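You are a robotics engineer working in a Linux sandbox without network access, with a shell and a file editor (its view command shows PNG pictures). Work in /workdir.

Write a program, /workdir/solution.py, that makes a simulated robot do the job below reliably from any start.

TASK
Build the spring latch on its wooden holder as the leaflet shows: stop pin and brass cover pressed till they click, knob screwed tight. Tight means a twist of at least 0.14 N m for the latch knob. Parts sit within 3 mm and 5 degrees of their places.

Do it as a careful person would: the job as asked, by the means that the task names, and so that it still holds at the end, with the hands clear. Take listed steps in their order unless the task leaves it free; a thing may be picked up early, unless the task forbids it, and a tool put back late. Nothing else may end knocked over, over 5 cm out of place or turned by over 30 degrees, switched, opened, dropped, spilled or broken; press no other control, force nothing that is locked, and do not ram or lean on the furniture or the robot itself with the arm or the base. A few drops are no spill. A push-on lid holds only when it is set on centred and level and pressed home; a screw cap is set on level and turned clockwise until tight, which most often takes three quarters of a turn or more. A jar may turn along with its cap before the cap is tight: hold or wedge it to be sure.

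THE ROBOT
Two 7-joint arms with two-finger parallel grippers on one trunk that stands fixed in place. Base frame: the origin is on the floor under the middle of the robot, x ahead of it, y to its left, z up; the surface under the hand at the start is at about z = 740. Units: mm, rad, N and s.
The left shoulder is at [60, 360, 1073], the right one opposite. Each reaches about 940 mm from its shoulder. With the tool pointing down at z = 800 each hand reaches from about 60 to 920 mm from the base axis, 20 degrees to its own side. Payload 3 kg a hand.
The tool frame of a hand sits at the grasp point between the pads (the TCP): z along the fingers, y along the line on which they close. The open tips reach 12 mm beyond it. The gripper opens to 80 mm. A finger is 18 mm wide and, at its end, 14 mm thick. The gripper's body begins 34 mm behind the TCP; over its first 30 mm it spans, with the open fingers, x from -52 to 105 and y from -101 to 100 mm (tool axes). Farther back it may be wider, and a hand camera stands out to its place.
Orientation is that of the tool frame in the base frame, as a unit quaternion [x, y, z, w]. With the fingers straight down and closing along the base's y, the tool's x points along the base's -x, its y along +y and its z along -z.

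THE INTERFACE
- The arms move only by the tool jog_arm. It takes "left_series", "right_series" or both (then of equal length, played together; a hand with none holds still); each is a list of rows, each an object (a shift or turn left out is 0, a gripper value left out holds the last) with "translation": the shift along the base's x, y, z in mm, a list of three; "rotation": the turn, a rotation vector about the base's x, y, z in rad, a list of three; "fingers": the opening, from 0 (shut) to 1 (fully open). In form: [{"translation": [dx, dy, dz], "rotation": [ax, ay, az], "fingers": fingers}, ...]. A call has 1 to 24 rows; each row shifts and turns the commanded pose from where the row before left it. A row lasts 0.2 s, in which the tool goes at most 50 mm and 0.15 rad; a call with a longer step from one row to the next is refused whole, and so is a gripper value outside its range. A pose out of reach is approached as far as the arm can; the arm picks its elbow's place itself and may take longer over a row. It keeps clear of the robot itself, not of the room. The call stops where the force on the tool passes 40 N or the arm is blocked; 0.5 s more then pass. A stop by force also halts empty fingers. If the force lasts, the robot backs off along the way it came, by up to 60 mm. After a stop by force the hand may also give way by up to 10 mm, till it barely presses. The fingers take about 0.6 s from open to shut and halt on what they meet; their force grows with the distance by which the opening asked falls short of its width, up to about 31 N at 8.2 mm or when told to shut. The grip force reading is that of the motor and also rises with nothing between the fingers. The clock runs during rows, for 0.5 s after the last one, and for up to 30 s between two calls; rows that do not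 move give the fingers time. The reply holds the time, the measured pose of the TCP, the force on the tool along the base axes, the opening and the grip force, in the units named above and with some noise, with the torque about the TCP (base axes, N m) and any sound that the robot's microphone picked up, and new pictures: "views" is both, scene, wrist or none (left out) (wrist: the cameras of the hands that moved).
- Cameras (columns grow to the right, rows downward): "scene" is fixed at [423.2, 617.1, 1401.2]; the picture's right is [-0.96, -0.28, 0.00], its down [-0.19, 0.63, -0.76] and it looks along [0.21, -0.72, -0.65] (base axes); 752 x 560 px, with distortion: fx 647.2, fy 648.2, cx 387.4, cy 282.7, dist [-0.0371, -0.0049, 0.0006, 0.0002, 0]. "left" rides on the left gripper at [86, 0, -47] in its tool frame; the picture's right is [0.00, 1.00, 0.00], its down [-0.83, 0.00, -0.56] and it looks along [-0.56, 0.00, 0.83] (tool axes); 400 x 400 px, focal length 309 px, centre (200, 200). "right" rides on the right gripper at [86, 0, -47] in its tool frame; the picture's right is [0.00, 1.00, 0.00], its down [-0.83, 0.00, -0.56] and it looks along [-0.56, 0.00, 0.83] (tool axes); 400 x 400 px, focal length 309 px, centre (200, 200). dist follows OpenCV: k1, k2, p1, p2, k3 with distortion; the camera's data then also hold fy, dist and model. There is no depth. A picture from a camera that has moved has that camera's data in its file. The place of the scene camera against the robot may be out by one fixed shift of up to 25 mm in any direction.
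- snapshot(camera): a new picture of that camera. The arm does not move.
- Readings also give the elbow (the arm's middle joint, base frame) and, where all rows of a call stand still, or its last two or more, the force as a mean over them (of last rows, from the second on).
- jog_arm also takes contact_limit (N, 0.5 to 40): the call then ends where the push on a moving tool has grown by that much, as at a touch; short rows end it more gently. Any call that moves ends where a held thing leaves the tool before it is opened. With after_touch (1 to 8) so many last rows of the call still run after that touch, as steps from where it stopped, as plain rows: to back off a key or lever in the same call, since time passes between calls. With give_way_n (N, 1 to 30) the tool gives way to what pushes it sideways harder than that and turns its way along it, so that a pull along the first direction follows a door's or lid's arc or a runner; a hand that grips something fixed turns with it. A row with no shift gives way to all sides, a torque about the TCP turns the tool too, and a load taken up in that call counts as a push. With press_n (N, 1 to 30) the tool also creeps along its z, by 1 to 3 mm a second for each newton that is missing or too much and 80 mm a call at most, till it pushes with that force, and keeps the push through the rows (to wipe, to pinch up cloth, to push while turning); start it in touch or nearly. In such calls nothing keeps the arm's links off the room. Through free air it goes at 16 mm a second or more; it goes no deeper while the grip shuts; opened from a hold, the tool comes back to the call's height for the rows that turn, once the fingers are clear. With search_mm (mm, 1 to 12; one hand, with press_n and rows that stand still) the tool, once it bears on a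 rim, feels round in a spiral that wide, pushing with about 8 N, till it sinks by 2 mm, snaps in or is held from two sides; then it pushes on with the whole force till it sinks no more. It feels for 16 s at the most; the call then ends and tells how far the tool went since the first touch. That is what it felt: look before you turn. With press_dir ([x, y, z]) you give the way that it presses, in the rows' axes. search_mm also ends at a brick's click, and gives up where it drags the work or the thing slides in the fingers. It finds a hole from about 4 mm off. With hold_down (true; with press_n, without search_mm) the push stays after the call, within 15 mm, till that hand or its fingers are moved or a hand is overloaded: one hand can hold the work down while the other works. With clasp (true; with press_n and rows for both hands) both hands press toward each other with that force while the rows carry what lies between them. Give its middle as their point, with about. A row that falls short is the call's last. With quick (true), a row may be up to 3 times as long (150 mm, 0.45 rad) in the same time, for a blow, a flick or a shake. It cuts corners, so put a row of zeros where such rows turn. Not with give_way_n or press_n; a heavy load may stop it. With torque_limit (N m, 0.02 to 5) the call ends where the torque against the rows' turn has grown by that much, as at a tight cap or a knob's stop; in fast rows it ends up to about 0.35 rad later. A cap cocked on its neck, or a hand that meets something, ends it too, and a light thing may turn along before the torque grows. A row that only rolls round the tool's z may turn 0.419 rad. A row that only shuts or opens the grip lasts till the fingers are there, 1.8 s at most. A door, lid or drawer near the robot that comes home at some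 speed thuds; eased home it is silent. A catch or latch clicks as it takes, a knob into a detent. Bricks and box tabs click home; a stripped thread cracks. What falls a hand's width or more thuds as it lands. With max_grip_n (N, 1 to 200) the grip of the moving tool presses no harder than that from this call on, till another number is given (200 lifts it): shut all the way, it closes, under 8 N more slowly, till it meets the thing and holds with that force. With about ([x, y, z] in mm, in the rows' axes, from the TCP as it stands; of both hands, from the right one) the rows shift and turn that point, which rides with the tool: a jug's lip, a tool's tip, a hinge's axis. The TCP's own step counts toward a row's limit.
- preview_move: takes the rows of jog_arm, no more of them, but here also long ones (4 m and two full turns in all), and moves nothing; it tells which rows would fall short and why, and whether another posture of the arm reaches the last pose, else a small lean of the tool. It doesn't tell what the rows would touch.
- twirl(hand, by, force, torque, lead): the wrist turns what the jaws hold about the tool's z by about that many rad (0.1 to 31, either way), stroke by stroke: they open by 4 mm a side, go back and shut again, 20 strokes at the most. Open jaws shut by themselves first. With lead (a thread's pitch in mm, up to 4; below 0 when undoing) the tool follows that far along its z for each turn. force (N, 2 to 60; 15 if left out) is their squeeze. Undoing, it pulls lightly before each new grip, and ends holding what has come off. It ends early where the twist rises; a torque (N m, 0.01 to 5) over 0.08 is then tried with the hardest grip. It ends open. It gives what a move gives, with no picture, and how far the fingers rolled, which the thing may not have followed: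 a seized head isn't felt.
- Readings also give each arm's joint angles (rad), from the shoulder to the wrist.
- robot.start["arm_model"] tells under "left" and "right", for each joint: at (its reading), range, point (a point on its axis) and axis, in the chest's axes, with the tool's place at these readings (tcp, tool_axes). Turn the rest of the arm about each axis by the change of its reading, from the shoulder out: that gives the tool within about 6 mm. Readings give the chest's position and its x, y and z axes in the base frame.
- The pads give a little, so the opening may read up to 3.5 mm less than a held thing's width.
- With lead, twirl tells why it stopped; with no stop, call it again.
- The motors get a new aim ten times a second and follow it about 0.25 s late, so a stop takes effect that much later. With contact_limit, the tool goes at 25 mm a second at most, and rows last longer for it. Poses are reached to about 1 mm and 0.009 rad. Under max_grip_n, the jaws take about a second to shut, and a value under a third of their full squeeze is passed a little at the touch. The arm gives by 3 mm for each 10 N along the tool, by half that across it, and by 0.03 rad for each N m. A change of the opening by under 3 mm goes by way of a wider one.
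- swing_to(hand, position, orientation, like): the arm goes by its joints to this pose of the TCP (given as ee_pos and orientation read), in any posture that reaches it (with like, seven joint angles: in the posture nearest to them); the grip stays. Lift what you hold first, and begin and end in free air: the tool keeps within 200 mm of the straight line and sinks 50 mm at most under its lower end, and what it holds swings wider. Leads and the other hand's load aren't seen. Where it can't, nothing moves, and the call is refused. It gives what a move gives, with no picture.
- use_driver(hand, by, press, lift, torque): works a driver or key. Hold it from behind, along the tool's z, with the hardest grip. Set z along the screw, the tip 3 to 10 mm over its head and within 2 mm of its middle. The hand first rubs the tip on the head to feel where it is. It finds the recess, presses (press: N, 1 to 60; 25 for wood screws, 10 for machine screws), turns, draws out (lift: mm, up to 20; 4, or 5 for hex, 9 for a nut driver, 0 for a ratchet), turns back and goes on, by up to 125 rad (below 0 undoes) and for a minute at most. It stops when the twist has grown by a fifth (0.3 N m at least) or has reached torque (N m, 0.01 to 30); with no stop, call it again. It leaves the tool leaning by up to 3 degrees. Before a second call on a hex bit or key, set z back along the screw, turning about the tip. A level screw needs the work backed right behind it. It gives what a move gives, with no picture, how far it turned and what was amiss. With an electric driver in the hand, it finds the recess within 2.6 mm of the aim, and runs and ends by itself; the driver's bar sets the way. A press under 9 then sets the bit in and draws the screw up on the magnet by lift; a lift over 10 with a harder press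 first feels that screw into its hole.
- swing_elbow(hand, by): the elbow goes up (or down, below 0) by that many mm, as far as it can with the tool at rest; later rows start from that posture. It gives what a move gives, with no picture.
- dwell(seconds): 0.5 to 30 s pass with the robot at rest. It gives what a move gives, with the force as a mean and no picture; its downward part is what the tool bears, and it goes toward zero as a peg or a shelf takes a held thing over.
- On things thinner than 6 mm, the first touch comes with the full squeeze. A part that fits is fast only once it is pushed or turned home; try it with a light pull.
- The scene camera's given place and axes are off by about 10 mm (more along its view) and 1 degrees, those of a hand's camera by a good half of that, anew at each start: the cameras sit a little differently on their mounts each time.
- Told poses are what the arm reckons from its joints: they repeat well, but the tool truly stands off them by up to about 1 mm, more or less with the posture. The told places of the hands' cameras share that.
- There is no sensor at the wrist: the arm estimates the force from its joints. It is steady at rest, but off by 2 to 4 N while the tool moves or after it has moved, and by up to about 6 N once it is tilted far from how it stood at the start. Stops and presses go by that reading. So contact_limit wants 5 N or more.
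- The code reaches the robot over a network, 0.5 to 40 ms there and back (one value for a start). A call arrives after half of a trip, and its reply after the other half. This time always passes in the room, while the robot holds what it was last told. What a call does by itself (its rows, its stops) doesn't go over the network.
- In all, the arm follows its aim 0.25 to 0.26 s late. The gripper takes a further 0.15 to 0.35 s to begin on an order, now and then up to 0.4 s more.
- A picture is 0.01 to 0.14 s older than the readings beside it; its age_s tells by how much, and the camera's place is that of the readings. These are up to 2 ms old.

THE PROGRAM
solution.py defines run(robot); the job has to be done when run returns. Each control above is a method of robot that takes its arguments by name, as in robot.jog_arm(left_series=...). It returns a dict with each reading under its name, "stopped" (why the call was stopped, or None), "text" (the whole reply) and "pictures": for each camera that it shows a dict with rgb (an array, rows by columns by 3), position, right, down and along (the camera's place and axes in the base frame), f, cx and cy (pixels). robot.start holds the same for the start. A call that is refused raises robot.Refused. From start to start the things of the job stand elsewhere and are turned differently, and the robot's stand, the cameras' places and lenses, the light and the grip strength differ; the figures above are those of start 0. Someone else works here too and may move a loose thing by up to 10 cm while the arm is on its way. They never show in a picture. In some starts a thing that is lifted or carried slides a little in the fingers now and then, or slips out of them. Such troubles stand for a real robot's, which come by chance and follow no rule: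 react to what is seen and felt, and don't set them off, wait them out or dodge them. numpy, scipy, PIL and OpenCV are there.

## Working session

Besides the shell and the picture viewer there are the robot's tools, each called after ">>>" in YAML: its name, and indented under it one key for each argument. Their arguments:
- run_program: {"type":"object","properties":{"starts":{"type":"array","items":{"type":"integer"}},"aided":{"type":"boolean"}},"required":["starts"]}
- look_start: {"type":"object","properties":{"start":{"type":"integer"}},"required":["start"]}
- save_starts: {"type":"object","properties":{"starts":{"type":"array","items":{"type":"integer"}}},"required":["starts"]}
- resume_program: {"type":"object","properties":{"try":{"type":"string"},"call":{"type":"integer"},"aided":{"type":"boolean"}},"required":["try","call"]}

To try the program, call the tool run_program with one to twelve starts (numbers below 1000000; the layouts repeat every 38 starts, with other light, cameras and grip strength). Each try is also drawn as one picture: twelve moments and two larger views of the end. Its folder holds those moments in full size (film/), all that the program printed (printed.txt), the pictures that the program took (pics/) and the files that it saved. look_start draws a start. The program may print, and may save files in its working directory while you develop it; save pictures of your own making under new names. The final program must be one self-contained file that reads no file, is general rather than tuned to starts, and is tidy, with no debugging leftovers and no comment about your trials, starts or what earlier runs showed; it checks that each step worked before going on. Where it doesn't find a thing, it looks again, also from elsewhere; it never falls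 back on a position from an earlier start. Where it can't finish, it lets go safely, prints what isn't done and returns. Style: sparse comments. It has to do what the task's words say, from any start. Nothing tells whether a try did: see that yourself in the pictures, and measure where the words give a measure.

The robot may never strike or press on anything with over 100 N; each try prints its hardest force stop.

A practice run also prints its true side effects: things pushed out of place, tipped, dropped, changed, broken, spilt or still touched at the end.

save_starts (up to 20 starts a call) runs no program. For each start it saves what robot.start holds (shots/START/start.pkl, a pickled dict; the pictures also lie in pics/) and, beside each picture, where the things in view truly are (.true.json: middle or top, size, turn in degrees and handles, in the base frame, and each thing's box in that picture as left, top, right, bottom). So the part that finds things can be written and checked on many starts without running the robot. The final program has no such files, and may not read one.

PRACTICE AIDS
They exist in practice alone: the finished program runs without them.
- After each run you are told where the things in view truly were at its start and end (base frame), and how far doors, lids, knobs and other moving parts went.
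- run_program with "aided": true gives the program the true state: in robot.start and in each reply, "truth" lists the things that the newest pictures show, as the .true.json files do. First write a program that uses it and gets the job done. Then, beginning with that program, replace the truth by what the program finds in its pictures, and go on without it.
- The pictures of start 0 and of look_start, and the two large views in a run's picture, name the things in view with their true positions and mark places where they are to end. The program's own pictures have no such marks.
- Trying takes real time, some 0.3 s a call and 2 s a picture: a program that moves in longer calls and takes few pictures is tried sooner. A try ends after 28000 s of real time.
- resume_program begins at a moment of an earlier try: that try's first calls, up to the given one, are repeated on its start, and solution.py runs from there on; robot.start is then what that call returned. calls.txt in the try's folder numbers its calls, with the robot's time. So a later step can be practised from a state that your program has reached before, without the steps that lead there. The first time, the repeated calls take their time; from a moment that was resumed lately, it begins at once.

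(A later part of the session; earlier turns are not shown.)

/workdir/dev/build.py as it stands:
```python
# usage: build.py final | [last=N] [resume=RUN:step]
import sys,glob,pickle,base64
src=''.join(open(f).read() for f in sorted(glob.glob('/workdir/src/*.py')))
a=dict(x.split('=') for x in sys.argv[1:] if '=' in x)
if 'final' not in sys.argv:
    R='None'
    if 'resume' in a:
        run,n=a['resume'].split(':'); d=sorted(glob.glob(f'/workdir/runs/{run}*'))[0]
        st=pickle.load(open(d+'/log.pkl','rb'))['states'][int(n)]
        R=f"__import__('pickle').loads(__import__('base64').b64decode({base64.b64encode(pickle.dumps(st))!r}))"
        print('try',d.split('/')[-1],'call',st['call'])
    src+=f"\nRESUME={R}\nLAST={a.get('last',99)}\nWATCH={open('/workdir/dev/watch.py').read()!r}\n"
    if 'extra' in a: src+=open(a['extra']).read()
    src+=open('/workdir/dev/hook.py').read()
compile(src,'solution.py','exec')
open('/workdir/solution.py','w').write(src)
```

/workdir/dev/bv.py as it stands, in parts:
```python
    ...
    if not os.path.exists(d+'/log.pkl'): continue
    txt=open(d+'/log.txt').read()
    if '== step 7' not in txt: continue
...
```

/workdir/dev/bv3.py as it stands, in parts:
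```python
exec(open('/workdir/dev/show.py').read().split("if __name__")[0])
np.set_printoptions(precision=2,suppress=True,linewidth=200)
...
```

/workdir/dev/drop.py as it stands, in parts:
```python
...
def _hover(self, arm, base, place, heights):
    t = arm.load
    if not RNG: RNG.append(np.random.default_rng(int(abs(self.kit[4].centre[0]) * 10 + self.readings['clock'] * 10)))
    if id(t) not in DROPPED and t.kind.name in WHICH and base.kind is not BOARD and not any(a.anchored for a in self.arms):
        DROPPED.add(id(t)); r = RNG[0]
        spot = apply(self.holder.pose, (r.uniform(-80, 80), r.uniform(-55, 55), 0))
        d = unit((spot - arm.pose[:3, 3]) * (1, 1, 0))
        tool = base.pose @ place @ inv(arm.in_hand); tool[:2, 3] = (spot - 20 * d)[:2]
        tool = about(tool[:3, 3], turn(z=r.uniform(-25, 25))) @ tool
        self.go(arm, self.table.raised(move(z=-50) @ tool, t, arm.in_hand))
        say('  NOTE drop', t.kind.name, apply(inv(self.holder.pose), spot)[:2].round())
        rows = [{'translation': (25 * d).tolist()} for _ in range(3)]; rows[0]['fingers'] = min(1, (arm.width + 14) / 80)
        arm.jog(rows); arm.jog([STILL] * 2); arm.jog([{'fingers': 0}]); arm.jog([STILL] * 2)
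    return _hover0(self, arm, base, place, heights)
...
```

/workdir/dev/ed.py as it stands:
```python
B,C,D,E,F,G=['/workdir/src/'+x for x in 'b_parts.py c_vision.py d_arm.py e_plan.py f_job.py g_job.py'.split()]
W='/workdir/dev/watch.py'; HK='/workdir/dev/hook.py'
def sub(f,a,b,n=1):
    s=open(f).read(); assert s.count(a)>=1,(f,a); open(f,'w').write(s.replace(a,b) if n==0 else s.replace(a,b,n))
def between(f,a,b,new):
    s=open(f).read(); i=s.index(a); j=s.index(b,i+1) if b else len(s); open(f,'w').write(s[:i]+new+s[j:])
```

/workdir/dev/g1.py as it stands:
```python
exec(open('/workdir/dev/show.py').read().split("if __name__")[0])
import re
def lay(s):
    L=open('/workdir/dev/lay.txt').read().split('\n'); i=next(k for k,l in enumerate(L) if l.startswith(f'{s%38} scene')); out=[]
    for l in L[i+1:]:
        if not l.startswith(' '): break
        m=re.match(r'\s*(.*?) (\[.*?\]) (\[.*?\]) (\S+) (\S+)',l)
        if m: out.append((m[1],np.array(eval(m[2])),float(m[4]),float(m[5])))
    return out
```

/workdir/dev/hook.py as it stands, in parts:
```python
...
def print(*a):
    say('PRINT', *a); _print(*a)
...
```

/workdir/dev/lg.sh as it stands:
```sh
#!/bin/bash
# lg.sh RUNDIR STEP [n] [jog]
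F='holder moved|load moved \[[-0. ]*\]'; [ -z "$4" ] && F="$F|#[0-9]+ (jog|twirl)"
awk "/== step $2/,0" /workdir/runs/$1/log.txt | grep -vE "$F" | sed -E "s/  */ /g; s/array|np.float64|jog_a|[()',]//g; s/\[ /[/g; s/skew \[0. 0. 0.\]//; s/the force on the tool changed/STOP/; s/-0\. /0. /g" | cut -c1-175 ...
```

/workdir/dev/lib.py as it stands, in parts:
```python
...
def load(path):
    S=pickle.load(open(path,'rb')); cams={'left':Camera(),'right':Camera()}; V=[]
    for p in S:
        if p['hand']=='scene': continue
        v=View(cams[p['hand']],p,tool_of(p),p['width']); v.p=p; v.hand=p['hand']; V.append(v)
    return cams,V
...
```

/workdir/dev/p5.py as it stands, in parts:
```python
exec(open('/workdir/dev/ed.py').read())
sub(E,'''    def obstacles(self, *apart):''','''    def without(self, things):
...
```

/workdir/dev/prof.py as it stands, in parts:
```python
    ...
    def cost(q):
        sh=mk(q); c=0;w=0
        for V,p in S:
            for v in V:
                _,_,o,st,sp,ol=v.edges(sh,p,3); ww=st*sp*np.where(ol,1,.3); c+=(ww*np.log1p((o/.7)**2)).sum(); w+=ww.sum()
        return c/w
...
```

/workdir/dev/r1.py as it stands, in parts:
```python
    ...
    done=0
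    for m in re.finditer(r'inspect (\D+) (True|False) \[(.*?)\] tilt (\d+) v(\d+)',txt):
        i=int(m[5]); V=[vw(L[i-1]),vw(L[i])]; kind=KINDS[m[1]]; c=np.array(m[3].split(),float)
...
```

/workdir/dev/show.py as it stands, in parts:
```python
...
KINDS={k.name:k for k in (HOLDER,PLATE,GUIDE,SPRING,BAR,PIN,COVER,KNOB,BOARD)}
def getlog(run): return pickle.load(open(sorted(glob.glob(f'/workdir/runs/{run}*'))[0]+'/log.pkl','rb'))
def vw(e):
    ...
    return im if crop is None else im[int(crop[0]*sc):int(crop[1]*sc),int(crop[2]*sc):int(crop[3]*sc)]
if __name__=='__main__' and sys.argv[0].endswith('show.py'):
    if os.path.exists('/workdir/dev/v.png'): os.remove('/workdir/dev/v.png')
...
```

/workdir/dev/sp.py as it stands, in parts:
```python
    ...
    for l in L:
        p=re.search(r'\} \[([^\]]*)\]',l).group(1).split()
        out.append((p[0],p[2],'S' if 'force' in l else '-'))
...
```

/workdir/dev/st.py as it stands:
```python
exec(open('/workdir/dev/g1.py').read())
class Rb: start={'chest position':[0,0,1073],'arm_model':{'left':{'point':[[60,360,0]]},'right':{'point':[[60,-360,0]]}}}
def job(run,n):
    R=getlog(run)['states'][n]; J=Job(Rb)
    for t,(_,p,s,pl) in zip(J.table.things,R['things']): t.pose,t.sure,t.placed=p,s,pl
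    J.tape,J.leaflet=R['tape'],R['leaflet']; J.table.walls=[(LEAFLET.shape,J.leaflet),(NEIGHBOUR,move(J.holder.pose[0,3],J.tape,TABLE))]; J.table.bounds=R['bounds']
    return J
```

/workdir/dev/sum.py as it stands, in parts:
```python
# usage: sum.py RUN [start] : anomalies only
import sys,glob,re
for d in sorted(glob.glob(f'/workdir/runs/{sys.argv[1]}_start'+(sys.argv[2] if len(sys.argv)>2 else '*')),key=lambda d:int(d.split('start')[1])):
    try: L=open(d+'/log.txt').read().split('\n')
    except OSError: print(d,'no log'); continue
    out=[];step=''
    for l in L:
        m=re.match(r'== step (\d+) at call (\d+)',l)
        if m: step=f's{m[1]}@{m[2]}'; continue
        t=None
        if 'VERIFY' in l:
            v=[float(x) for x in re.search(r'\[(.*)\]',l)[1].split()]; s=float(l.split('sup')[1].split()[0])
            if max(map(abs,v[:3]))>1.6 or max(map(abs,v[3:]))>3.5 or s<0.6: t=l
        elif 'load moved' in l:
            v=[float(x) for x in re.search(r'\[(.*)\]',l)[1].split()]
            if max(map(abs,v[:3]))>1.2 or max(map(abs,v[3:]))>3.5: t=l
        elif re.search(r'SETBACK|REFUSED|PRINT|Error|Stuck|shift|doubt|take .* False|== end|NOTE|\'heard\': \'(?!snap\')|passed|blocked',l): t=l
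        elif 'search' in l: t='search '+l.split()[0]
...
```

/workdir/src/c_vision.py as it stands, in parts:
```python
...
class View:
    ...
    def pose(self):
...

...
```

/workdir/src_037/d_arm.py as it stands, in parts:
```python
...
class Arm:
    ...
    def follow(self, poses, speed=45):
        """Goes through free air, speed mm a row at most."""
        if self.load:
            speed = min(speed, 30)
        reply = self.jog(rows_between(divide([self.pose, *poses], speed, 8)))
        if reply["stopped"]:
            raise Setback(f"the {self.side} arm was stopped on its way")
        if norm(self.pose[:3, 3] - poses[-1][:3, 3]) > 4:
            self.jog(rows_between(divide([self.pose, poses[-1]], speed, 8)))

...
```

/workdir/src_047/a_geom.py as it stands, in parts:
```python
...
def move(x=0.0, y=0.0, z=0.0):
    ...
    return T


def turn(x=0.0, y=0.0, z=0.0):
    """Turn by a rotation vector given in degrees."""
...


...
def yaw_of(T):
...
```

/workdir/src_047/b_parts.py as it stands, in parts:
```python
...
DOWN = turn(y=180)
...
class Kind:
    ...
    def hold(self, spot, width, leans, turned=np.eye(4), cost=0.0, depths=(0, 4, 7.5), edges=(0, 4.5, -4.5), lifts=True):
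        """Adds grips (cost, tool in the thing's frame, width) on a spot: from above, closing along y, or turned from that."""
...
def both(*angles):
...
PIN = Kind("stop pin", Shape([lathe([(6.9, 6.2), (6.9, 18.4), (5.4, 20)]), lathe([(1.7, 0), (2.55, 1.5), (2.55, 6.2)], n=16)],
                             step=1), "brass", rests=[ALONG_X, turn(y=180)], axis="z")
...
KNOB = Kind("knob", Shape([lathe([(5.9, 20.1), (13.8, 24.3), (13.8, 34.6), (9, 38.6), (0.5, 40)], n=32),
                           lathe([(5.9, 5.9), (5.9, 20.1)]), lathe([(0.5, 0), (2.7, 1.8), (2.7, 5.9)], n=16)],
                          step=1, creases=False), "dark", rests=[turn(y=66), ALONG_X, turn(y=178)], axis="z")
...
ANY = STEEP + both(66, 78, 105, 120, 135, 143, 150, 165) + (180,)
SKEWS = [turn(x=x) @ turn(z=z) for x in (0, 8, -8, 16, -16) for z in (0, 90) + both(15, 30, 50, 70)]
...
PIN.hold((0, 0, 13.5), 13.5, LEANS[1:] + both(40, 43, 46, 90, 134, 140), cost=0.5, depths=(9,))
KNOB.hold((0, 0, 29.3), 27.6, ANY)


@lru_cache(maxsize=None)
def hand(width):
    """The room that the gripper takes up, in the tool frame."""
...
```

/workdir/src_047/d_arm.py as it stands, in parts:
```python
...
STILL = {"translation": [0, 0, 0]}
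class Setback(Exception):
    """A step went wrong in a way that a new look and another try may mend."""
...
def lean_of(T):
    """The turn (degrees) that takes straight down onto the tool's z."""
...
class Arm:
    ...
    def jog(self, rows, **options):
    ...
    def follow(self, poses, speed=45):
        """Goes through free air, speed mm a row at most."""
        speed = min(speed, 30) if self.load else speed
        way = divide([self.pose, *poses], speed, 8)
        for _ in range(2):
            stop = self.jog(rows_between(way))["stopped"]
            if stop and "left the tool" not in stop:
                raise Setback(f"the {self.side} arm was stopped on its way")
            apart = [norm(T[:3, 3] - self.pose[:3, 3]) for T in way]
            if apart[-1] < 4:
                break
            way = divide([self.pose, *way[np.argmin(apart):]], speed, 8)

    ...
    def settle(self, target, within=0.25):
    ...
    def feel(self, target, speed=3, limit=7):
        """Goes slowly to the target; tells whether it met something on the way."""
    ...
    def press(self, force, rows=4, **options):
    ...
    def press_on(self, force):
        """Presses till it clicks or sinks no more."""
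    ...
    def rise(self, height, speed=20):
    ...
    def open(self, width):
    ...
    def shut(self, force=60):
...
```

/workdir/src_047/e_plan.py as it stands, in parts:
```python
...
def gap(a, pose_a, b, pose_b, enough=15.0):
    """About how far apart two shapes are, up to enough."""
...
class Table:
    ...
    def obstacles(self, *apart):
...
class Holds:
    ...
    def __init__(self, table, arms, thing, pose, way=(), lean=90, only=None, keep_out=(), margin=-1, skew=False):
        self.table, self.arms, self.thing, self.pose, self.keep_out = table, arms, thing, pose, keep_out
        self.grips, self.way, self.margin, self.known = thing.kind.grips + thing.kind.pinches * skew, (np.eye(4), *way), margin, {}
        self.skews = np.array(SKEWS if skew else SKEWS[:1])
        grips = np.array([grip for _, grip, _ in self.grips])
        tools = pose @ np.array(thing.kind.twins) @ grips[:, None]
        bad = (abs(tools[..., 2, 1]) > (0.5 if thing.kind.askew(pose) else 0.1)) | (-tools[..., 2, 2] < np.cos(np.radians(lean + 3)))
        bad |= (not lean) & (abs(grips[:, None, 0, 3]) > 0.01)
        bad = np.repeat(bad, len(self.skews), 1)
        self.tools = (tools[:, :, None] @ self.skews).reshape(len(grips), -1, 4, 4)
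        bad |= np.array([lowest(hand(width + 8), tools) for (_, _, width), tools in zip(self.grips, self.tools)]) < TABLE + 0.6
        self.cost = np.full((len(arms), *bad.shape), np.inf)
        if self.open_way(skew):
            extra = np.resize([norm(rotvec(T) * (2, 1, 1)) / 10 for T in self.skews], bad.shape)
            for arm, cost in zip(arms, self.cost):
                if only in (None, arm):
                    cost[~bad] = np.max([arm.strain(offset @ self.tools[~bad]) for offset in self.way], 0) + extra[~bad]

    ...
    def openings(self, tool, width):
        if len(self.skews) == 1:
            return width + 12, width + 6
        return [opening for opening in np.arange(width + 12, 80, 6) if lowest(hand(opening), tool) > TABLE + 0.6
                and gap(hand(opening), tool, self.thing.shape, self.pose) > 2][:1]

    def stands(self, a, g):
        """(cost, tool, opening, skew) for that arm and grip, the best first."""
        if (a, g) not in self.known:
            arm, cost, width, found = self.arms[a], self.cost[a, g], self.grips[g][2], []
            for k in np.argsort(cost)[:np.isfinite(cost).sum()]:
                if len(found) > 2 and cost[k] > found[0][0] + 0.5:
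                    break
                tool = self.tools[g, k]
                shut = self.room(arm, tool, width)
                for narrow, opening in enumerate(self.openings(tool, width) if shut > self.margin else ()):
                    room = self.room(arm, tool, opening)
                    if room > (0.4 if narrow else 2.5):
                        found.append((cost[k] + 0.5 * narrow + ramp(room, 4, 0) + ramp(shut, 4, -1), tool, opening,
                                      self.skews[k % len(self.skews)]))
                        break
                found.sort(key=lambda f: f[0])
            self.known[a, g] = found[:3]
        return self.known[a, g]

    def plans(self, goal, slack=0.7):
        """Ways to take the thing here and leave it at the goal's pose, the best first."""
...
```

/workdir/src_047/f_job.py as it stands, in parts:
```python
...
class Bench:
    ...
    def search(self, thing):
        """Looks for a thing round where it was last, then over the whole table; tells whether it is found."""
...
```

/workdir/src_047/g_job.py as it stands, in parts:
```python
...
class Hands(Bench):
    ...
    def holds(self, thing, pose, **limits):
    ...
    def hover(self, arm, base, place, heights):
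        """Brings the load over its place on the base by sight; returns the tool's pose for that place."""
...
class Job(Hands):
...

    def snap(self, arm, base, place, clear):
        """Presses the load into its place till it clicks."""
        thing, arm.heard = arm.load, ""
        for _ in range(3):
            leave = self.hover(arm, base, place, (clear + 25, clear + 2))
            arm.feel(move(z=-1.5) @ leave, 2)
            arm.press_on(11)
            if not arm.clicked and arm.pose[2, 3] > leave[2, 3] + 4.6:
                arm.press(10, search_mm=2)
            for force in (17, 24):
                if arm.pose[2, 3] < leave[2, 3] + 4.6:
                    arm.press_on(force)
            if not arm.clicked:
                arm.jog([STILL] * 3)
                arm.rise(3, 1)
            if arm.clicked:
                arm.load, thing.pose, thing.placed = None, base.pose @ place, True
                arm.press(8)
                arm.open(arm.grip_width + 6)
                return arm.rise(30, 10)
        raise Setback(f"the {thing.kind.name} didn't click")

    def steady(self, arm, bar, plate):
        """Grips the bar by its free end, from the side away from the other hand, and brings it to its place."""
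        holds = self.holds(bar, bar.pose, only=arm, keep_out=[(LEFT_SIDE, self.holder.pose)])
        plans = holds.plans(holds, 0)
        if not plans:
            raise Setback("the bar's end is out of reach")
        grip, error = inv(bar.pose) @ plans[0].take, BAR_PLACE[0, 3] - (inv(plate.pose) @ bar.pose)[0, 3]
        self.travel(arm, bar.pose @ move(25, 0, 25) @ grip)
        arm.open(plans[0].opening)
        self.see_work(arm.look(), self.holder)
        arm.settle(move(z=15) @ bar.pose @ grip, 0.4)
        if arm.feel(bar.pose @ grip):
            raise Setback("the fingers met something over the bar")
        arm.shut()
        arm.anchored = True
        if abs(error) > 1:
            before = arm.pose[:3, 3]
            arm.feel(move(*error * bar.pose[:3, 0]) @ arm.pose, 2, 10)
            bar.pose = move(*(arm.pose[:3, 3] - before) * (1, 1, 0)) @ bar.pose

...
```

View /workdir/dev/v.png

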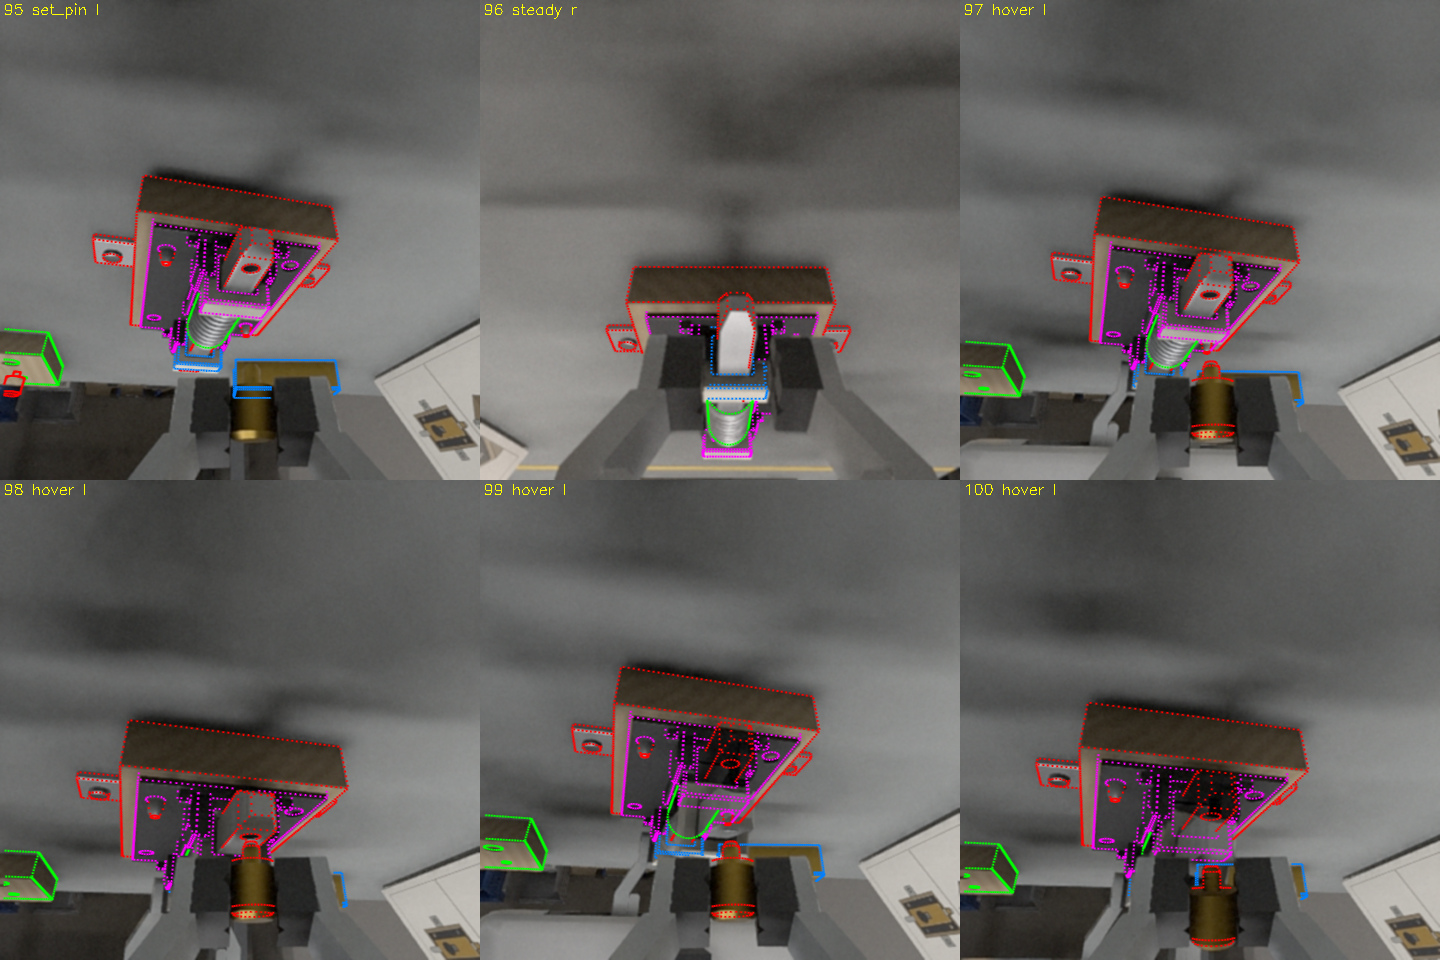

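```bash
cd /workdir; cat > dev/q1.py <<'E'
exec(open('/workdir/dev/st.py').read())
np.set_printoptions(precision=1,suppress=True,linewidth=200)
J=job('049_start105',26); pin=J.kit[7]
print(pin.pose, J.holder.pose[:3,3], J.leaflet[:3,3], yaw_of(J.leaflet))
for skew in (False,True):
    h=J.holds(pin,pin.pose,skew=skew)
    print('finite',np.isfinite(h.cost).sum((1,2)))
    res=[]
    for a,g,k in np.argwhere(np.isfinite(h.cost))[::1 if not skew else 3]:
        tool=h.tools[g,k]; arm=J.arms[a]; w=h.grips[g][2]+6
        gs=[(gap(hand(w),tool,s,p),i) for i,(s,p) in enumerate(J.table.obstacles(pin))]
        res.append((min(gs),a,lean_of(tool)[:2].round(),round(yaw_of(turn(*-lean_of(tool))@tool@DOWN)),round(h.cost[a,g,k],1)))
    res.sort(key=lambda r:-r[0][0]); print(*res[:6],sep='\n')
print([t.kind.name for t in J.table.things if t is not pin])
E
python dev/q1.py; python dev/show.py 049_start105 "[64,65,66]" 3 1.0
```

```text
[[  0.    0.   -1.  845.6]
 [  0.    1.    0.   43.1]
 [  1.   -0.    0.  746.9]
 [  0.    0.    0.    1. ]] [754.8  29.8 740.3] [955.4  76.5 740. ] -95.0
finite [5 3]
((np.float64(-6.163517042271167), 6), np.int64(0), array([ -0., -24.]), 179, np.float64(3.4))
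((np.float64(-18.55566011743987), 6), np.int64(0), array([ -0., -24.]), -1, np.float64(3.1))
((np.float64(-25.82266111517361), 6), np.int64(0), array([ -1., -44.]), 179, np.float64(4.0))
((np.float64(-25.82266111517361), 6), np.int64(1), array([ -1., -44.]), 179, np.float64(5.1))
((np.float64(-26.30573798035254), 6), np.int64(0), array([ -1., -47.]), 179, np.float64(4.2))
((np.float64(-26.30573798035254), 6), np.int64(1), array([ -1., -47.]), 179, np.float64(5.2))
finite [9 5]
((np.float64(-18.55566011743987), 6), np.int64(0), array([ -0., -24.]), -1, np.float64(3.1))
((np.float64(-25.82266111517361), 6), np.int64(0), array([ -1., -44.]), 179, np.float64(4.0))
((np.float64(-25.82266111517361), 6), np.int64(1), array([ -1., -44.]), 179, np.float64(5.1))
((np.float64(-26.30573798035254), 6), np.int64(0), array([ -1., -47.]), 179, np.float64(4.2))
((np.float64(-26.477238756361242), 6), np.int64(1), array([ -1., -50.]), 179, np.float64(5.3))
['wooden holder', 'knob board', 'plate', 'cover', 'bar', 'knob', 'guide', 'guide', 'spring']
```

View /workdir/dev/v.png

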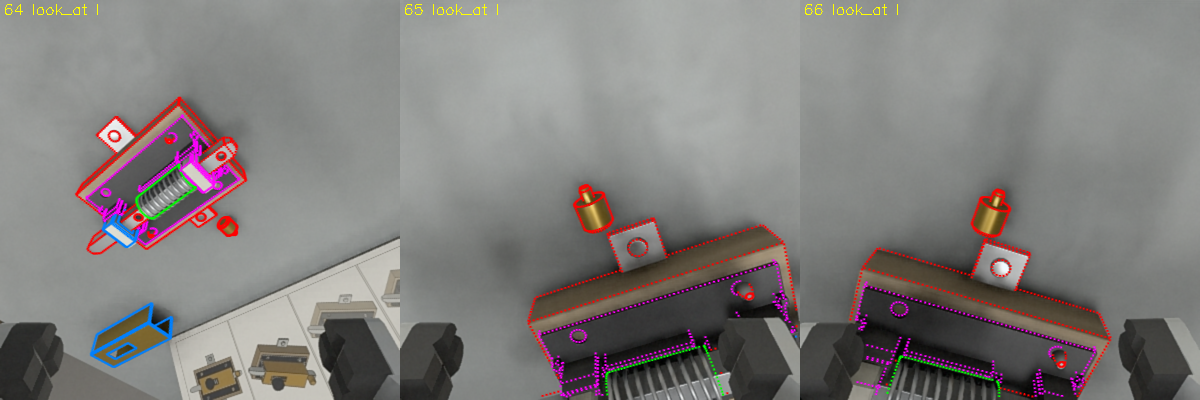

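```bash
cd /workdir; python - <<'E'
exec(open('dev/show.py').read().split("if __name__")[0])
import re
np.set_printoptions(precision=0,suppress=True,linewidth=200)
for d in sorted(glob.glob('runs/0[3-4]*_start*')):
    if not os.path.exists(d+'/log.txt'): continue
    T=open(d+'/log.txt').read().split('\n')
    for i,l in enumerate(T):
        m=re.search(r'SETBACK #(\d+) the (spring|stop pin|knob|cover|guide|bar|plate) slipped',l)
        if not m: continue
        forced=any('NOTE drop' in x for x in T[max(0,i-4):i])
        prev=[x for x in T[:i] if ' plan ' in x and 'None' not in x][-1]
        a=re.findall(r'\[([^\]]*)\]',prev)
        frm=np.array(a[0].split(),float); to=np.array(a[-1].split(),float)
        nxt=next((x for x in T[i:] if 'inspect '+m[2]+' True' in x or 'PRINT' in x),'')
        q=re.findall(r'\[([^\]]*)\]',nxt)
        print(d[5:].replace('_start','_'),'F' if forced else 'n',m[2],frm[:2],'->',to[:2],'found',np.array(q[0].split(),float) if q else nxt[:40],re.findall('tilt (\d+)',nxt))
E
```

```text
<stdin>:16: SyntaxWarning: invalid escape sequence '\d'
Traceback (most recent call last):
  File "<stdin>", line 13, in <module>
ValueError: could not convert string to float: '705.4,'
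```

```bash
cd /workdir; cat > dev/sl.py <<'E'
exec(open('/workdir/dev/show.py').read().split("if __name__")[0])
import re
np.set_printoptions(precision=0,suppress=True,linewidth=200)
num=lambda s:np.array(s.replace(',',' ').split(),float)
for d in sorted(glob.glob('/workdir/runs/'+sys.argv[1]+'*_start*')):
    if not os.path.exists(d+'/log.txt'): continue
    T=open(d+'/log.txt').read().split('\n')
    for i,l in enumerate(T):
        m=re.search(r'SETBACK #(\d+) the (spring|stop pin|knob|cover|guide|bar|plate) slipped',l)
        if not m: continue
        forced=any('NOTE drop' in x for x in T[max(0,i-4):i])
        try:
            prev=[x for x in T[:i] if ' plan ' in x and 'None' not in x][-1]
            a=re.findall(r'\[([^\]]*)\]',prev); frm,to=num(a[0]),num(a[-1])
            nxt=next((x for x in T[i:] if 'inspect '+m[2]+' True' in x or 'PRINT' in x),'')
            q=re.findall(r'\[([^\]]*)\]',nxt)
            if not forced: print(d[14:].replace('_start','_'),m[2],frm[:2],'->',to[:2],'found',num(q[0]) if q else nxt[:40],*re.findall(r'tilt (\d+)',nxt))
        except Exception as e: pass
E
python dev/sl.py 0[34]
```

```text
034_6 bar [654. 165.] -> [705. 194.] found [653. 164. 746.] 0
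034_6 bar [653. 165.] -> [705. 194.] found 
035_2 spring [503. 244.] -> [654.  39.] found [521. 206. 751.] 0
035_2 cover [756. -57.] -> [592. 214.] found [762. -60. 754.] 0
036_18 spring [652.  25.] -> [655. -60.] found [582. -17. 751.] 0
036_18 stop pin [514.  -5.] -> [518.  -5.] found [562.  -0. 747.] 90
036_18 stop pin [562.  -0.] -> [518.  -5.] found [523.  -5. 747.] 90
036_18 stop pin [515.  -5.] -> [518.  -5.] found [515.  -5. 747.] 90
036_18 stop pin [515.  -4.] -> [518.  -5.] found [519.  -8. 747.] 90
036_18 stop pin [515.  -4.] -> [518.  -5.] found [515.  -4. 747.] 90
036_18 stop pin [515.  -4.] -> [518.  -5.] found [515.  -5. 747.] 90
036_18 stop pin [515.  -4.] -> [518.  -5.] found PRINT Stopped: the stop pin slipped out 
036_25 stop pin [565.  -8.] -> [705. -55.] found [566. -23. 747.] 90
036_5 plate [722.  50.] -> [ 655. -118.] found [722.  50. 749.] 0
036_5 stop pin [ 665. -385.] -> [568.  38.] found [ 654. -376.  747.] 90
036_5 stop pin [568.  37.] -> [570.  38.] found [568.  37. 747.] 90
036_5 stop pin [569.  37.] -> [570.  38.] found [568.  37. 747.] 90
036_5 stop pin [568.  38.] -> [570.  38.] found [572.  34. 747.] 90
036_5 stop pin [567.  39.] -> [570.  38.] found [603.  32. 747.] 90
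036_5 stop pin [603.  32.] -> [580.  38.] found [604.  32. 747.] 90
037_18 plate [689. 130.] -> [655. -68.] found PRINT Stopped: the plate wasn't found. N
037_25 knob [ 570. -341.] -> [ 705. -142.] found PRINT Stopped: the knob wasn't found. No
037_4 cover [722. -96.] -> [600. 135.] found [ 728. -105.  754.] 0
037_4 cover [ 728. -105.] -> [600. 135.] found PRINT Stopped: the bar slipped out of th
037_4 bar [810. 225.] -> [755.  16.] found [810. 227. 746.] 0
037_4 bar [810. 227.] -> [755.  16.] found [810. 227. 746.] 0
037_4 bar [809. 226.] -> [755.  16.] found [815. 228. 746.] 0
037_4 bar [815. 228.] -> [755.  16.] found PRINT Stopped: the bar slipped out of th
037_5 plate [722.  49.] -> [ 655. -118.] found [683. -65. 769.] 0
037_5 stop pin [ 665. -385.] -> [567.  38.] found [ 619. -206.  747.] 90
038_14 plate [844. 167.] -> [755.  34.] found [825. 140. 750.] 0
038_14 cover [560. -13.] -> [754.  32.] found [604.  60. 754.] 180
038_19 plate [665.  58.] -> [656. -68.] found [658. -31. 774.] 8
043_2 spring [455. 294.] -> [654.  38.] found [510. 222. 763.] 90
043_26 plate [727.  27.] -> [ 705. -118.] found [ 711. -108.  776.] 8
043_26 knob [ 570. -341.] -> [ 705. -142.] found [ 626. -232.  760.] 172
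043_26 knob [542.  -6.] -> [ 570. -341.] found [ 562. -145.  751.] 66
047_23 spring [591. 254.] -> [706.  40.] found [631. 173. 751.] 180
047_26 plate [727.  26.] -> [ 705. -118.] found [730.  26. 749.] 0
047_30 knob [809.  56.] -> [ 570. -141.] found [663. -60. 754.] 90
047_30 knob [ 571. -141.] -> [705.  59.] found [ 844. -141.  754.] 90
047_32 guide [822. -76.] -> [705. -65.] found [816. -79. 746.] 90
049_107 guide [650. 239.] -> [706. 122.] found [612. 164. 753.] 0
049_109 plate [763. 162.] -> [705.  32.] found [748. 126. 759.] 17
049_109 plate [748. 126.] -> [738. 215.] found [743. 214. 750.] 0
049_109 plate [743. 214.] -> [705.  32.] found [742. 212. 750.] 0
049_109 plate [742. 212.] -> [705.  32.] found [725. 131. 762.] 11
049_111 spring [795. 187.] -> [552.  26.] found PRINT Stopped: the spring wasn't found. 
```

```bash
cd /workdir; dev/lg.sh 049_start109 1 62 j | cut -c1-170 | tail -52
```

```text
 v22 load moved [-0.1 -0.1 -0.2 0.5 0.6 0. ] rate 0.91
 hover leave [223.3 -138.4 39.9]
 #56  r {contac: 7} [223. -138.3 40.2] F [-0.9 -1.4 0.6] w 27.4 STOP
 lowered 0.3 off [-0.3 0. 0.3]
 shift knob True [569.9 -191.2 772. ]
 plan plate [762.6 162.1 749.5] tilt 0 2.6 left lean [0. 0.] [0.1 -0.1] yaw 38 -90 open 40.3  at [-2.  0.  17.3] to [705.  31.7 776.4]
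 #67  l {contac: 7} [-131.5 56.3 15.6] F [0.5 0.2 0.3] w 40.0 
 #68  l {max_gr: 60} [-131.3 56. 15.4] F [1.5 -0.2 -0.1] w 28.1 
 take plate True moved [0.1 0.3 0.2 0. ] rates [0.86 0.81]
 #73  l {} [-73.1 31.8 78.5] F [-0.7 1.5 -1.2] w 0.0 the held thing left the tool;
 SETBACK #75 the plate slipped out of the fingers
== step 1 at call 77 clock 177.4 [0.4 0.9 0. ] [-0.1 -0.4 0.1]
 stock plate:[748 122 749]
 inspect plate True [748.3 125.5 759.4] tilt 17 v30 tip 17 res [0.77 748 126 759 0.79 748 125 759]
 plan plate [748.3 125.5 759.4] tilt 17 3.3 left lean [-16.4 5. ] [0. -0.] yaw -17 0 open 40.3  at [-2.  0.  15.8] to [738.4 215.  755.8]
 #93  l {contac: 7} [-97.7 43.1 24.3] F [-0.5 1.1 -0.5] w 40.0 
 #94  l {max_gr: 60} [-97.8 43.1 24.3] F [0. 1.4 -0.9] w 28.1 
 take plate True moved [0.2 0. 0.1 -0.1] rates [0.85 0.88]
 #100  l {} [-184.1 34.7 34.5] F [1. 0. -1.5] w 0.0 the held thing left the tool;
 SETBACK #101 the plate slipped out of the fingers
== step 1 at call 103 clock 223.5 [0.3 0.8 -0.1] [-0.1 -0.4 0.1]
 stock plate:[743 214 749]
 inspect plate True [743. 214.1 749.5] tilt 0 v36 tip 0 res [0.89 743 214 749]
 plan plate [743. 214.1 749.5] tilt 0 2.4 left lean [0. 0.] [0.1 -0.1] yaw 1 -90 open 40.3  at [-2.  0.  17.3] to [705.  31.7 776.4]
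 #117  l {contac: 7} [-183.8 36.6 15.8] F [-0.8 0.6 0.6] w 40.7 
 #118  l {max_gr: 60} [-183.9 36.6 15.8] F [-1.2 1.7 0.3] w 28.1 
 #123  l {} [-183.7 36.3 79.5] F [0.5 0.8 0.2] w 0.0 the held thing left the tool;
 SETBACK #124 the plate slipped out of the fingers
== step 1 at call 126 clock 254.7 [0.3 0.8 -0.1] [-0.1 -0.4 0.1]
 stock plate:[742 212 749]
 inspect plate True [742. 212.2 749.5] tilt 0 v42 tip 0 res [0.93 742 212 749]
 plan plate [742. 212.2 749.5] tilt 0 2.4 left lean [0. -0.] [0.1 -0.1] yaw 0 -90 open 40.3  at [-2.  0.  17.3] to [705.  31.7 776.4]
 #140  l {contac: 7} [-182.7 35.5 16.1] F [0.8 0.7 -0.3] w 40.0 
 #141  l {max_gr: 60} [-182.6 35.6 16.4] F [1.4 0.4 0.2] w 28.1 
 take plate True moved [0.2 -0.2 0.2 0.1] rates [0.86 0.78]
 #146  l {} [-63.7 11.7 80.9] F [0.6 1.4 -0.4] w 0.0 the held thing left the tool;
 SETBACK #148 the plate slipped out of the fingers
== step 1 at call 150 clock 288.6 [0.3 0.8 0.1] [-0.1 -0.4 0.1]
 stock plate:None
 inspect plate True [724.7 131.3 761.7] tilt 11 v49 tip 11 res [0.79 725 131 762 0.74 725 131 762]
 plan plate [724.7 131.3 761.7] tilt 11 2.9 left lean [-11. 0.] [0. -0.] yaw -52 0 open 40.3  at [-2.  0.  15.8] to [738.4 215.  755.8]
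 #167  l {contac: 7} [-103.2 18.6 26.9] F [-2.2 0.7 0.7] w 40.0 
 #168  l {max_gr: 60} [-103.2 18.5 26.8] F [-2.3 -0.2 1. ] w 28.1 
 take plate True moved [0.4 -0.1 0.1 0. ] rates [0.8 0.7]
 #175  l {contac: 6} [-185.5 34.4 14.8] F [1.2 0.5 -0.5] w 28.1 
 shift plate True [740.4 215. 749.4]
 stock plate:[741 216 749]
 inspect plate True [740.8 215.3 749.5] tilt 0 v56 tip 0 res [0.92 741 215 749]
 plan plate [740.8 215.3 749.5] tilt 0 2.4 left lean [0. -0.] [0.1 -0.1] yaw 0 -90 open 40.3  at [-2.  0.  17.3] to [705.  31.7 776.4]
 #191  l {contac: 7} [-186.1 33.7 16. ] F [-0.4 1.3 -1.3] w 40.0 
 #192  l {max_gr: 60} [-186.1 33.7 15.9] F [-0.1 0.6 -1.2] w 28.1 
 take plate True moved [0. 0.2 0.1 0. ] rates [0.88 0.81]
```

```bash
cd /workdir; python - <<'E'
exec(open('dev/ed.py').read())
between(G,'    def snap(','    def steady(','''    def snap(self, arm, base, place, clear):
        """Presses the load into its place till it clicks, gripping it higher up if it doesn't."""
        thing, arm.heard = arm.load, ""
        for _ in range(3):
            leave = self.hover(arm, base, place, (clear + 25, clear + 2))
            arm.feel(move(z=-1.5) @ leave, 2)
            arm.press_on(11)
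            if not arm.clicked and arm.pose[2, 3] > leave[2, 3] + 4.6:
                arm.press(10, search_mm=2)
            if arm.clicked or arm.pose[2, 3] < leave[2, 3] + 4.6:
                break
            arm.jog([STILL] * 3)
            arm.rise(3, 1)
        else:
            raise Setback(f"the {thing.kind.name} didn't go in")
        arm.load, thing.pose = None, base.pose @ place
        for again in range(3):
            if again:
                arm.settle(move(z=2 * again) @ leave)
                arm.shut()
            for force in (17, 24):
                arm.press_on(force)
            arm.press(8)
            arm.open(arm.grip_width + 6)
            if arm.clicked:
                break
        arm.rise(30, 10)
        thing.sure = thing.placed = arm.clicked
        if not arm.clicked:
            raise Setback(f"the {thing.kind.name} didn't click")

''')
sub(D,'''        speed = min(speed, 30) if self.load else speed
''','''        if self.load:
            speed = min(speed, 15 if self.load.kind.axis else 30)
''')
sub(B,'''KNOB.hold((0, 0, 29.3), 27.6, ANY)
''','''KNOB.hold((0, 0, 29.3), 27.6, ANY)
PIN.hold((0, 0, 13), 13.5, both(*range(60, 121, 4)), lifts=False)
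KNOB.hold((0, 0, 29.3), 27.6, both(*range(36, 97, 6)), depths=(7.5, 11), lifts=False)
''')
E
python dev/q1.py; sed -n '/def follow/,/def unwind/p' src/d_arm.py
```

```text
[[  0.    0.   -1.  845.6]
 [  0.    1.    0.   43.1]
 [  1.   -0.    0.  746.9]
 [  0.    0.    0.    1. ]] [754.8  29.8 740.3] [955.4  76.5 740. ] -95.0
finite [5 3]
((np.float64(-6.163517042271167), 6), np.int64(0), array([ -0., -24.]), 179, np.float64(3.4))
((np.float64(-18.55566011743987), 6), np.int64(0), array([ -0., -24.]), -1, np.float64(3.1))
((np.float64(-25.82266111517361), 6), np.int64(0), array([ -1., -44.]), 179, np.float64(4.0))
((np.float64(-25.82266111517361), 6), np.int64(1), array([ -1., -44.]), 179, np.float64(5.1))
((np.float64(-26.30573798035254), 6), np.int64(0), array([ -1., -47.]), 179, np.float64(4.2))
((np.float64(-26.30573798035254), 6), np.int64(1), array([ -1., -47.]), 179, np.float64(5.2))
finite [17  5]
((np.float64(0.2283121589804864), 6), np.int64(0), array([ -0., -18.]), 179, np.float64(3.6))
((np.float64(-9.698085181201172), 6), np.int64(0), array([ -8., -14.]), -32, np.float64(6.5))
((np.float64(-18.55566011743987), 6), np.int64(0), array([ -0., -24.]), -1, np.float64(3.1))
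((np.float64(-20.79442701714528), 6), np.int64(0), array([ -0., -26.]), -1, np.float64(3.1))
((np.float64(-25.82266111517361), 6), np.int64(0), array([ -1., -44.]), 179, np.float64(4.0))
((np.float64(-25.940441910020148), 8), np.int64(1), array([ 17., -43.]), -159, np.float64(8.6))
['wooden holder', 'knob board', 'plate', 'cover', 'bar', 'knob', 'guide', 'guide', 'spring']
    def follow(self, poses, speed=45):
        """Goes through free air, speed mm a row at most."""
        if self.load:
            speed = min(speed, 15 if self.load.kind.axis else 30)
        way = divide([self.pose, *poses], speed, 8)
        for _ in range(2):
            stop = self.jog(rows_between(way))["stopped"]
            if stop and "left the tool" not in stop:
                raise Setback(f"the {self.side} arm was stopped on its way")
            apart = [norm(T[:3, 3] - self.pose[:3, 3]) for T in way]
            if apart[-1] < 4:
                break
            way = divide([self.pose, *way[np.argmin(apart):]], speed, 8)

    def unwind(self):
```

```bash
cd /workdir; python - <<'E'
exec(open('dev/ed.py').read())
sub(B,'both(*range(60, 121, 4)), lifts=False)','both(*range(60, 121, 3)), depths=(7.5, 9.5), lifts=False)')
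E
cat >> dev/q1.py <<'E'
t=time.time(); h=J.holds(pin,pin.pose,skew=True); p=h.plans(h)[:1]; print(time.time()-t,[(q.cost,q.opening,lean_of(q.take)) for q in p])
E
python dev/q1.py | tail -9
```

```text
finite [96  9]
((np.float64(-2.9051162380802253), 6), np.int64(0), array([ -0., -21.]), 179, np.float64(3.5))
((np.float64(-4.271687841019741), 6), np.int64(0), array([ -0., -18.]), 179, np.float64(3.4))
((np.float64(-4.5755288843988104), 6), np.int64(0), array([ -0., -15.]), 179, np.float64(3.4))
((np.float64(-4.983993509806716), 6), np.int64(0), array([ -8., -12.]), -32, np.float64(6.5))
((np.float64(-6.163517042271167), 6), np.int64(0), array([ -0., -24.]), 179, np.float64(3.4))
((np.float64(-6.329734204628707), 6), np.int64(0), array([ -0., -18.]), -166, np.float64(5.0))
['wooden holder', 'knob board', 'plate', 'cover', 'bar', 'knob', 'guide', 'guide', 'spring']
0.42647242546081543 []
```

```bash
cd /workdir; python - <<'E'
exec(open('dev/ed.py').read())
sub(E,'''        self.skews = np.array(SKEWS if skew else SKEWS[:1])
''','''        self.skew, self.skews = skew, np.array(SKEWS if skew else SKEWS[:1])
''')
sub(E,'if len(self.skews) == 1:','if not self.skew:')
sub(E,'(0.4 if narrow else 2.5)','(0.4 if narrow or self.skew else 2.5)')
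E
python dev/q1.py | tail -1; python dev/build.py resume=049_start105:16
```

```text
0.3772311210632324 [(np.float64(14.896598168654808), np.float64(25.5), array([ -8.3, -14.8,  -0. ]))]
try 049_start105 call 246
```

>>> resume_program:
  try: "049_start105"
  call: 246

```text
start 105: the program ran to its end; ended at 920 s after 234 calls; force stops 0; side effects: none; picture: runs/050_start105/film.png
truly, at the start (base frame, mm): latch plate middle [576.0, 98.0, 749.0], turned -50.0 degrees; nylon guide middle [666.0, 102.0, 753.0], turned 20.0 degrees; nylon guide middle [666.0, -66.0, 753.0], turned -30.0 degrees; coil spring middle [873.0, 206.0, 751.0], turned 6.0 degrees; latch bar middle [822.0, -151.0, 746.0], turned 83.0 degrees; brass cover middle [892.0, -153.0, 754.0], turned -91.0 degrees; latch knob middle [751.0, 98.0, 760.0], turned 3.0 degrees; stop pin middle [546.0, -184.0, 750.0], turned 28.0 degrees; knob board middle [620.0, -165.0, 749.0], turned -90.0 degrees; nylon wheel middle [598.0, 400.0, 749.0], turned -90.0 degrees; rubber buffer middle [690.0, 399.0, 769.0], turned -90.0 degrees; rubber buffer middle [690.0, 451.0, 769.0], turned -90.0 degrees; axle washer middle [740.0, 399.0, 770.0], turned -90.0 degrees; nylon wheel middle [590.0, 495.0, 749.0], turned -90.0 degrees; axle washer middle [740.0, 451.0, 770.0], turned -90.0 degrees; brass bush middle [790.0, 399.0, 773.0], turned -90.0 degrees
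truly, at the end (base frame, mm): latch plate middle [755.0, 30.0, 769.0], turned -91.0 degrees; nylon guide middle [756.0, 72.0, 776.0], turned -91.0 degrees; nylon guide middle [754.0, -11.0, 776.0], turned 89.0 degrees; coil spring middle [756.0, 39.0, 776.0], turned -91.0 degrees; latch bar middle [754.0, 25.0, 775.0], turned -91.0 degrees; brass cover middle [755.0, 30.0, 777.0], turned -91.0 degrees; latch knob middle [754.0, 8.0, 796.0], turned -165.0 degrees; stop pin middle [756.0, 93.0, 785.0], turned 105.0 degrees; knob board middle [620.0, -165.0, 749.0], turned -90.0 degrees; axle board middle [765.0, 425.0, 756.0], turned -90.0 degrees; brass bush middle [790.0, 399.0, 773.0], turned -90.0 degrees
```

```bash
cd /workdir; python dev/sum.py 050 | cut -c1-600; python dev/build.py resume=049_start101:16
```

```text
## 050_start105 s6@246 shift stop pin False [835.7 43.2 746.9] |  NOTE tug stop pin True [11.9 21.8 -0.1] |  shift stop pin True [574.1 -0.9 746.9] |  shift stop pin True [ 619.8 -165.5 768. ] | s7@370 shift cover False [ 891.1 -152.6 754. ] |  NOTE tug cover True [-65.6 23.9 2.6] | s8@424 == end call 480 clock 919.5 cpu 23
try 049_start101 call 271
```

>>> resume_program:
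  try: "049_start101"
  call: 271

```text
start 101: the program ran to its end; ended at 1065 s after 356 calls; force stops 0; side effects: none; picture: runs/051_start101/film.png
truly, at the start (base frame, mm): latch plate middle [755.0, 140.0, 749.0], turned -44.0 degrees; nylon guide middle [659.0, -21.0, 753.0], turned 18.0 degrees; nylon guide middle [795.0, 18.0, 753.0], turned 76.0 degrees; coil spring middle [649.0, -268.0, 751.0], turned -46.0 degrees; latch bar middle [544.0, 23.0, 746.0], turned 125.0 degrees; brass cover middle [816.0, -312.0, 754.0], turned 11.0 degrees; latch knob middle [546.0, -127.0, 751.0], turned 153.0 degrees; stop pin middle [676.0, -380.0, 750.0], turned 67.0 degrees; knob board middle [570.0, -315.0, 749.0], turned -90.0 degrees; nylon wheel middle [548.0, 250.0, 749.0], turned -90.0 degrees; rubber buffer middle [640.0, 249.0, 769.0], turned -90.0 degrees; nylon wheel middle [540.0, 345.0, 749.0], turned -90.0 degrees; rubber buffer middle [640.0, 301.0, 769.0], turned -90.0 degrees; axle washer middle [690.0, 249.0, 770.0], turned -90.0 degrees; axle washer middle [690.0, 301.0, 770.0], turned -90.0 degrees; brass bush middle [740.0, 249.0, 773.0], turned -90.0 degrees
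truly, at the end (base frame, mm): latch plate middle [705.0, -120.0, 769.0], turned -91.0 degrees; nylon guide middle [704.0, -162.0, 776.0], turned 89.0 degrees; nylon guide middle [706.0, -78.0, 776.0], turned 89.0 degrees; coil spring middle [705.0, -110.0, 776.0], turned 89.0 degrees; latch bar middle [704.0, -125.0, 775.0], turned -91.0 degrees; brass cover middle [705.0, -120.0, 777.0], turned -91.0 degrees; latch knob middle [704.0, -142.0, 796.0], turned 67.0 degrees; stop pin middle [706.0, -57.0, 785.0], turned 18.0 degrees; knob board middle [570.0, -316.0, 749.0], turned -90.0 degrees; brass bush middle [740.0, 301.0, 773.0], turned -90.0 degrees; axle board middle [715.0, 275.0, 756.0], turned -90.0 degrees; brass bush middle [740.0, 249.0, 773.0], turned -90.0 degrees; axle bolt middle [790.0, 301.0, 765.0], turned -90.0 degrees; axle bolt middle [790.0, 249.0, 765.0], turned -70.0 degrees
```

```bash
cd /workdir; python dev/sum.py 051 | cut -c1-700; grep -n "press_\|plan stop pin.*left\|hover leave" runs/051_start101/log.txt | sed -E "s/  */ /g" | cut -c1-150 | head -24; ls -la --time-style=full-iso runs/05[01]*/ | cut -c30-120
```

```text
## 051_start101 s6@271 shift stop pin False [ 708.1 -172.2 790.5] |  v7 load moved [-0.1 1.3 -0. -0. -0. 0.1] rate 0.58 |  #300 jog_a r {'contac': 6} [ -75.7 -113.5 188.8] F [-2.1 -3.6 1.7] w 12.4 {'the right forearm leant on something, up to 16 N': ''} the arm was blocked |  #301 jog_a r {} [ -75.7 -113.5 188.8] F [-1.6 -3.1 2. ] w 18.4 {'heard': 'thud'} |  NOTE tug stop pin True [-142.5 165.4 -41.7] |  shift stop pin False [ 524.7 -114.1 746.9] |  shift stop pin False [ 524.7 -114.1 746.9] |  shift knob True [ 571.2 -340.8 772.1] |  NOTE unwind left [-0.2 -0.5 0.2 2.7 0.1 0.9 -0.1] [-0.5 -0.5 0.5 2.7 0.3 0.9 -0.2]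 [430.1 360.2 999.7] |  NOTE unwind left [-0.5 -0.5 0.5 2.7 0.3 0.9 -0.2] [-0
36: hover leave [ 219.7 -139. 44.3]
134: plan stop pin [ 572.8 -313.5 768. ] tilt 0 (7.4, 'left', 'lean', array([-17.5, -13.3]), array([-21.2, -5.6]), 'yaw', -53, -75, 'open', 25.5, 'ske
141: plan stop pin [ 573.3 -313.8 768. ] tilt 0 (7.5, 'left', 'lean', array([-20.2, -8.7]), array([-21.2, -5.6]), 'yaw', -67, -75, 'open', 25.5, 'skew
154: hover leave [-70.1 -1.2 53.6]
156: #509 jog_a l {'press_': 11} [-69.4 -0.2 53.5] F [-0.3 -3.1 10.8] w 12.8 
157: #510 jog_a l {'press_': 11} [-69.4 -0.2 53.5] F [-0.3 -3.2 10.8] w 12.8 
158: #511 jog_a l {'press_': 17} [-69.3 0. 53.1] F [-1.5 -5.6 16.2] w 12.8 
159: #512 jog_a l {'press_': 24} [-69.2 -0.2 52.9] F [-1.9 -6.1 24.1] w 12.8 
160: #513 jog_a l {'press_': 8} [-69.2 -0.3 53.2] F [ 1. -2.3 7.9] w 12.8 
162: #519 jog_a l {'press_': 17} [-70.1 -0.4 54.2] F [-2.4 -4.6 17. ] w 12.6 {'heard': 'snap'} 
163: #520 jog_a l {'press_': 8} [-70.3 -0.5 54.5] F [-0. -2.7 8.8] w 12.6 
173: hover leave [-0.6 -0.5 41.1]
175: #555 jog_a r {'press_': 11} [-0.4 0.1 46.4] F [ 0.8 -5. 8.6] w 37.4 
176: #556 jog_a r {'press_': 10, 'search': 2} [-1. 0.6 42.2] F [-0.4 -1.9 1.8] w 37.4 {'the right tool went since the first touch': [0.4, 0.5, -4.2], 
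177: #557 jog_a r {'press_': 8} [-1. 0.6 42.2] F [-0. -4.4 7.5] w 37.4 
185: hover leave [18.6 0.3 67.1]
189: hover leave [17. -0.2 66.6]
191: #592 jog_a r {'press_': 6} [16.7 0.2 73.5] F [2. 0. 3.8] w 27.0 
192: #593 jog_a r {'press_': 6} [17.2 1.3 72.8] F [ 2.3 -1. 3.4] w 27.0 


  4096 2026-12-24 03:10:41.064006109 +0000 .
  4096 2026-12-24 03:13:20.236013718 +0000 ..
  9533 1970-01-01 00:00:00.000000000 +0000 calls.txt
  4096 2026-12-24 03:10:41.040006107 +0000 film
219057 1970-01-01 00:00:00.000000000 +0000 film.png
669252 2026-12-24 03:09:30.316002726 +0000 log.pkl
  7575 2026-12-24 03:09:30.323422874 +0000 log.txt
  4096 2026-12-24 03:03:02.141803469 +0000 pics
     0 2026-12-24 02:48:55.418982276 +0000 printed.txt
111343 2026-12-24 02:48:54.913836133 +0000 solution.py



  4096 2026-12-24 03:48:36.870474775 +0000 .
  4096 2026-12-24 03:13:20.236013718 +0000 ..
 12687 1970-01-01 00:00:00.000000000 +0000 calls.txt
  4096 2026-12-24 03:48:36.769862036 +0000 film
217987 1970-01-01 00:00:00.000000000 +0000 film.png
938960 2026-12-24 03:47:43.342062503 +0000 log.pkl
 23268 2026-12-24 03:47:43.349693880 +0000 log.txt
  4096 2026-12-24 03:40:00.924723189 +0000 pics
     0 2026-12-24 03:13:20.849662655 +0000 printed.txt
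111343 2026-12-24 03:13:20.244395693 +0000 solution.py
```

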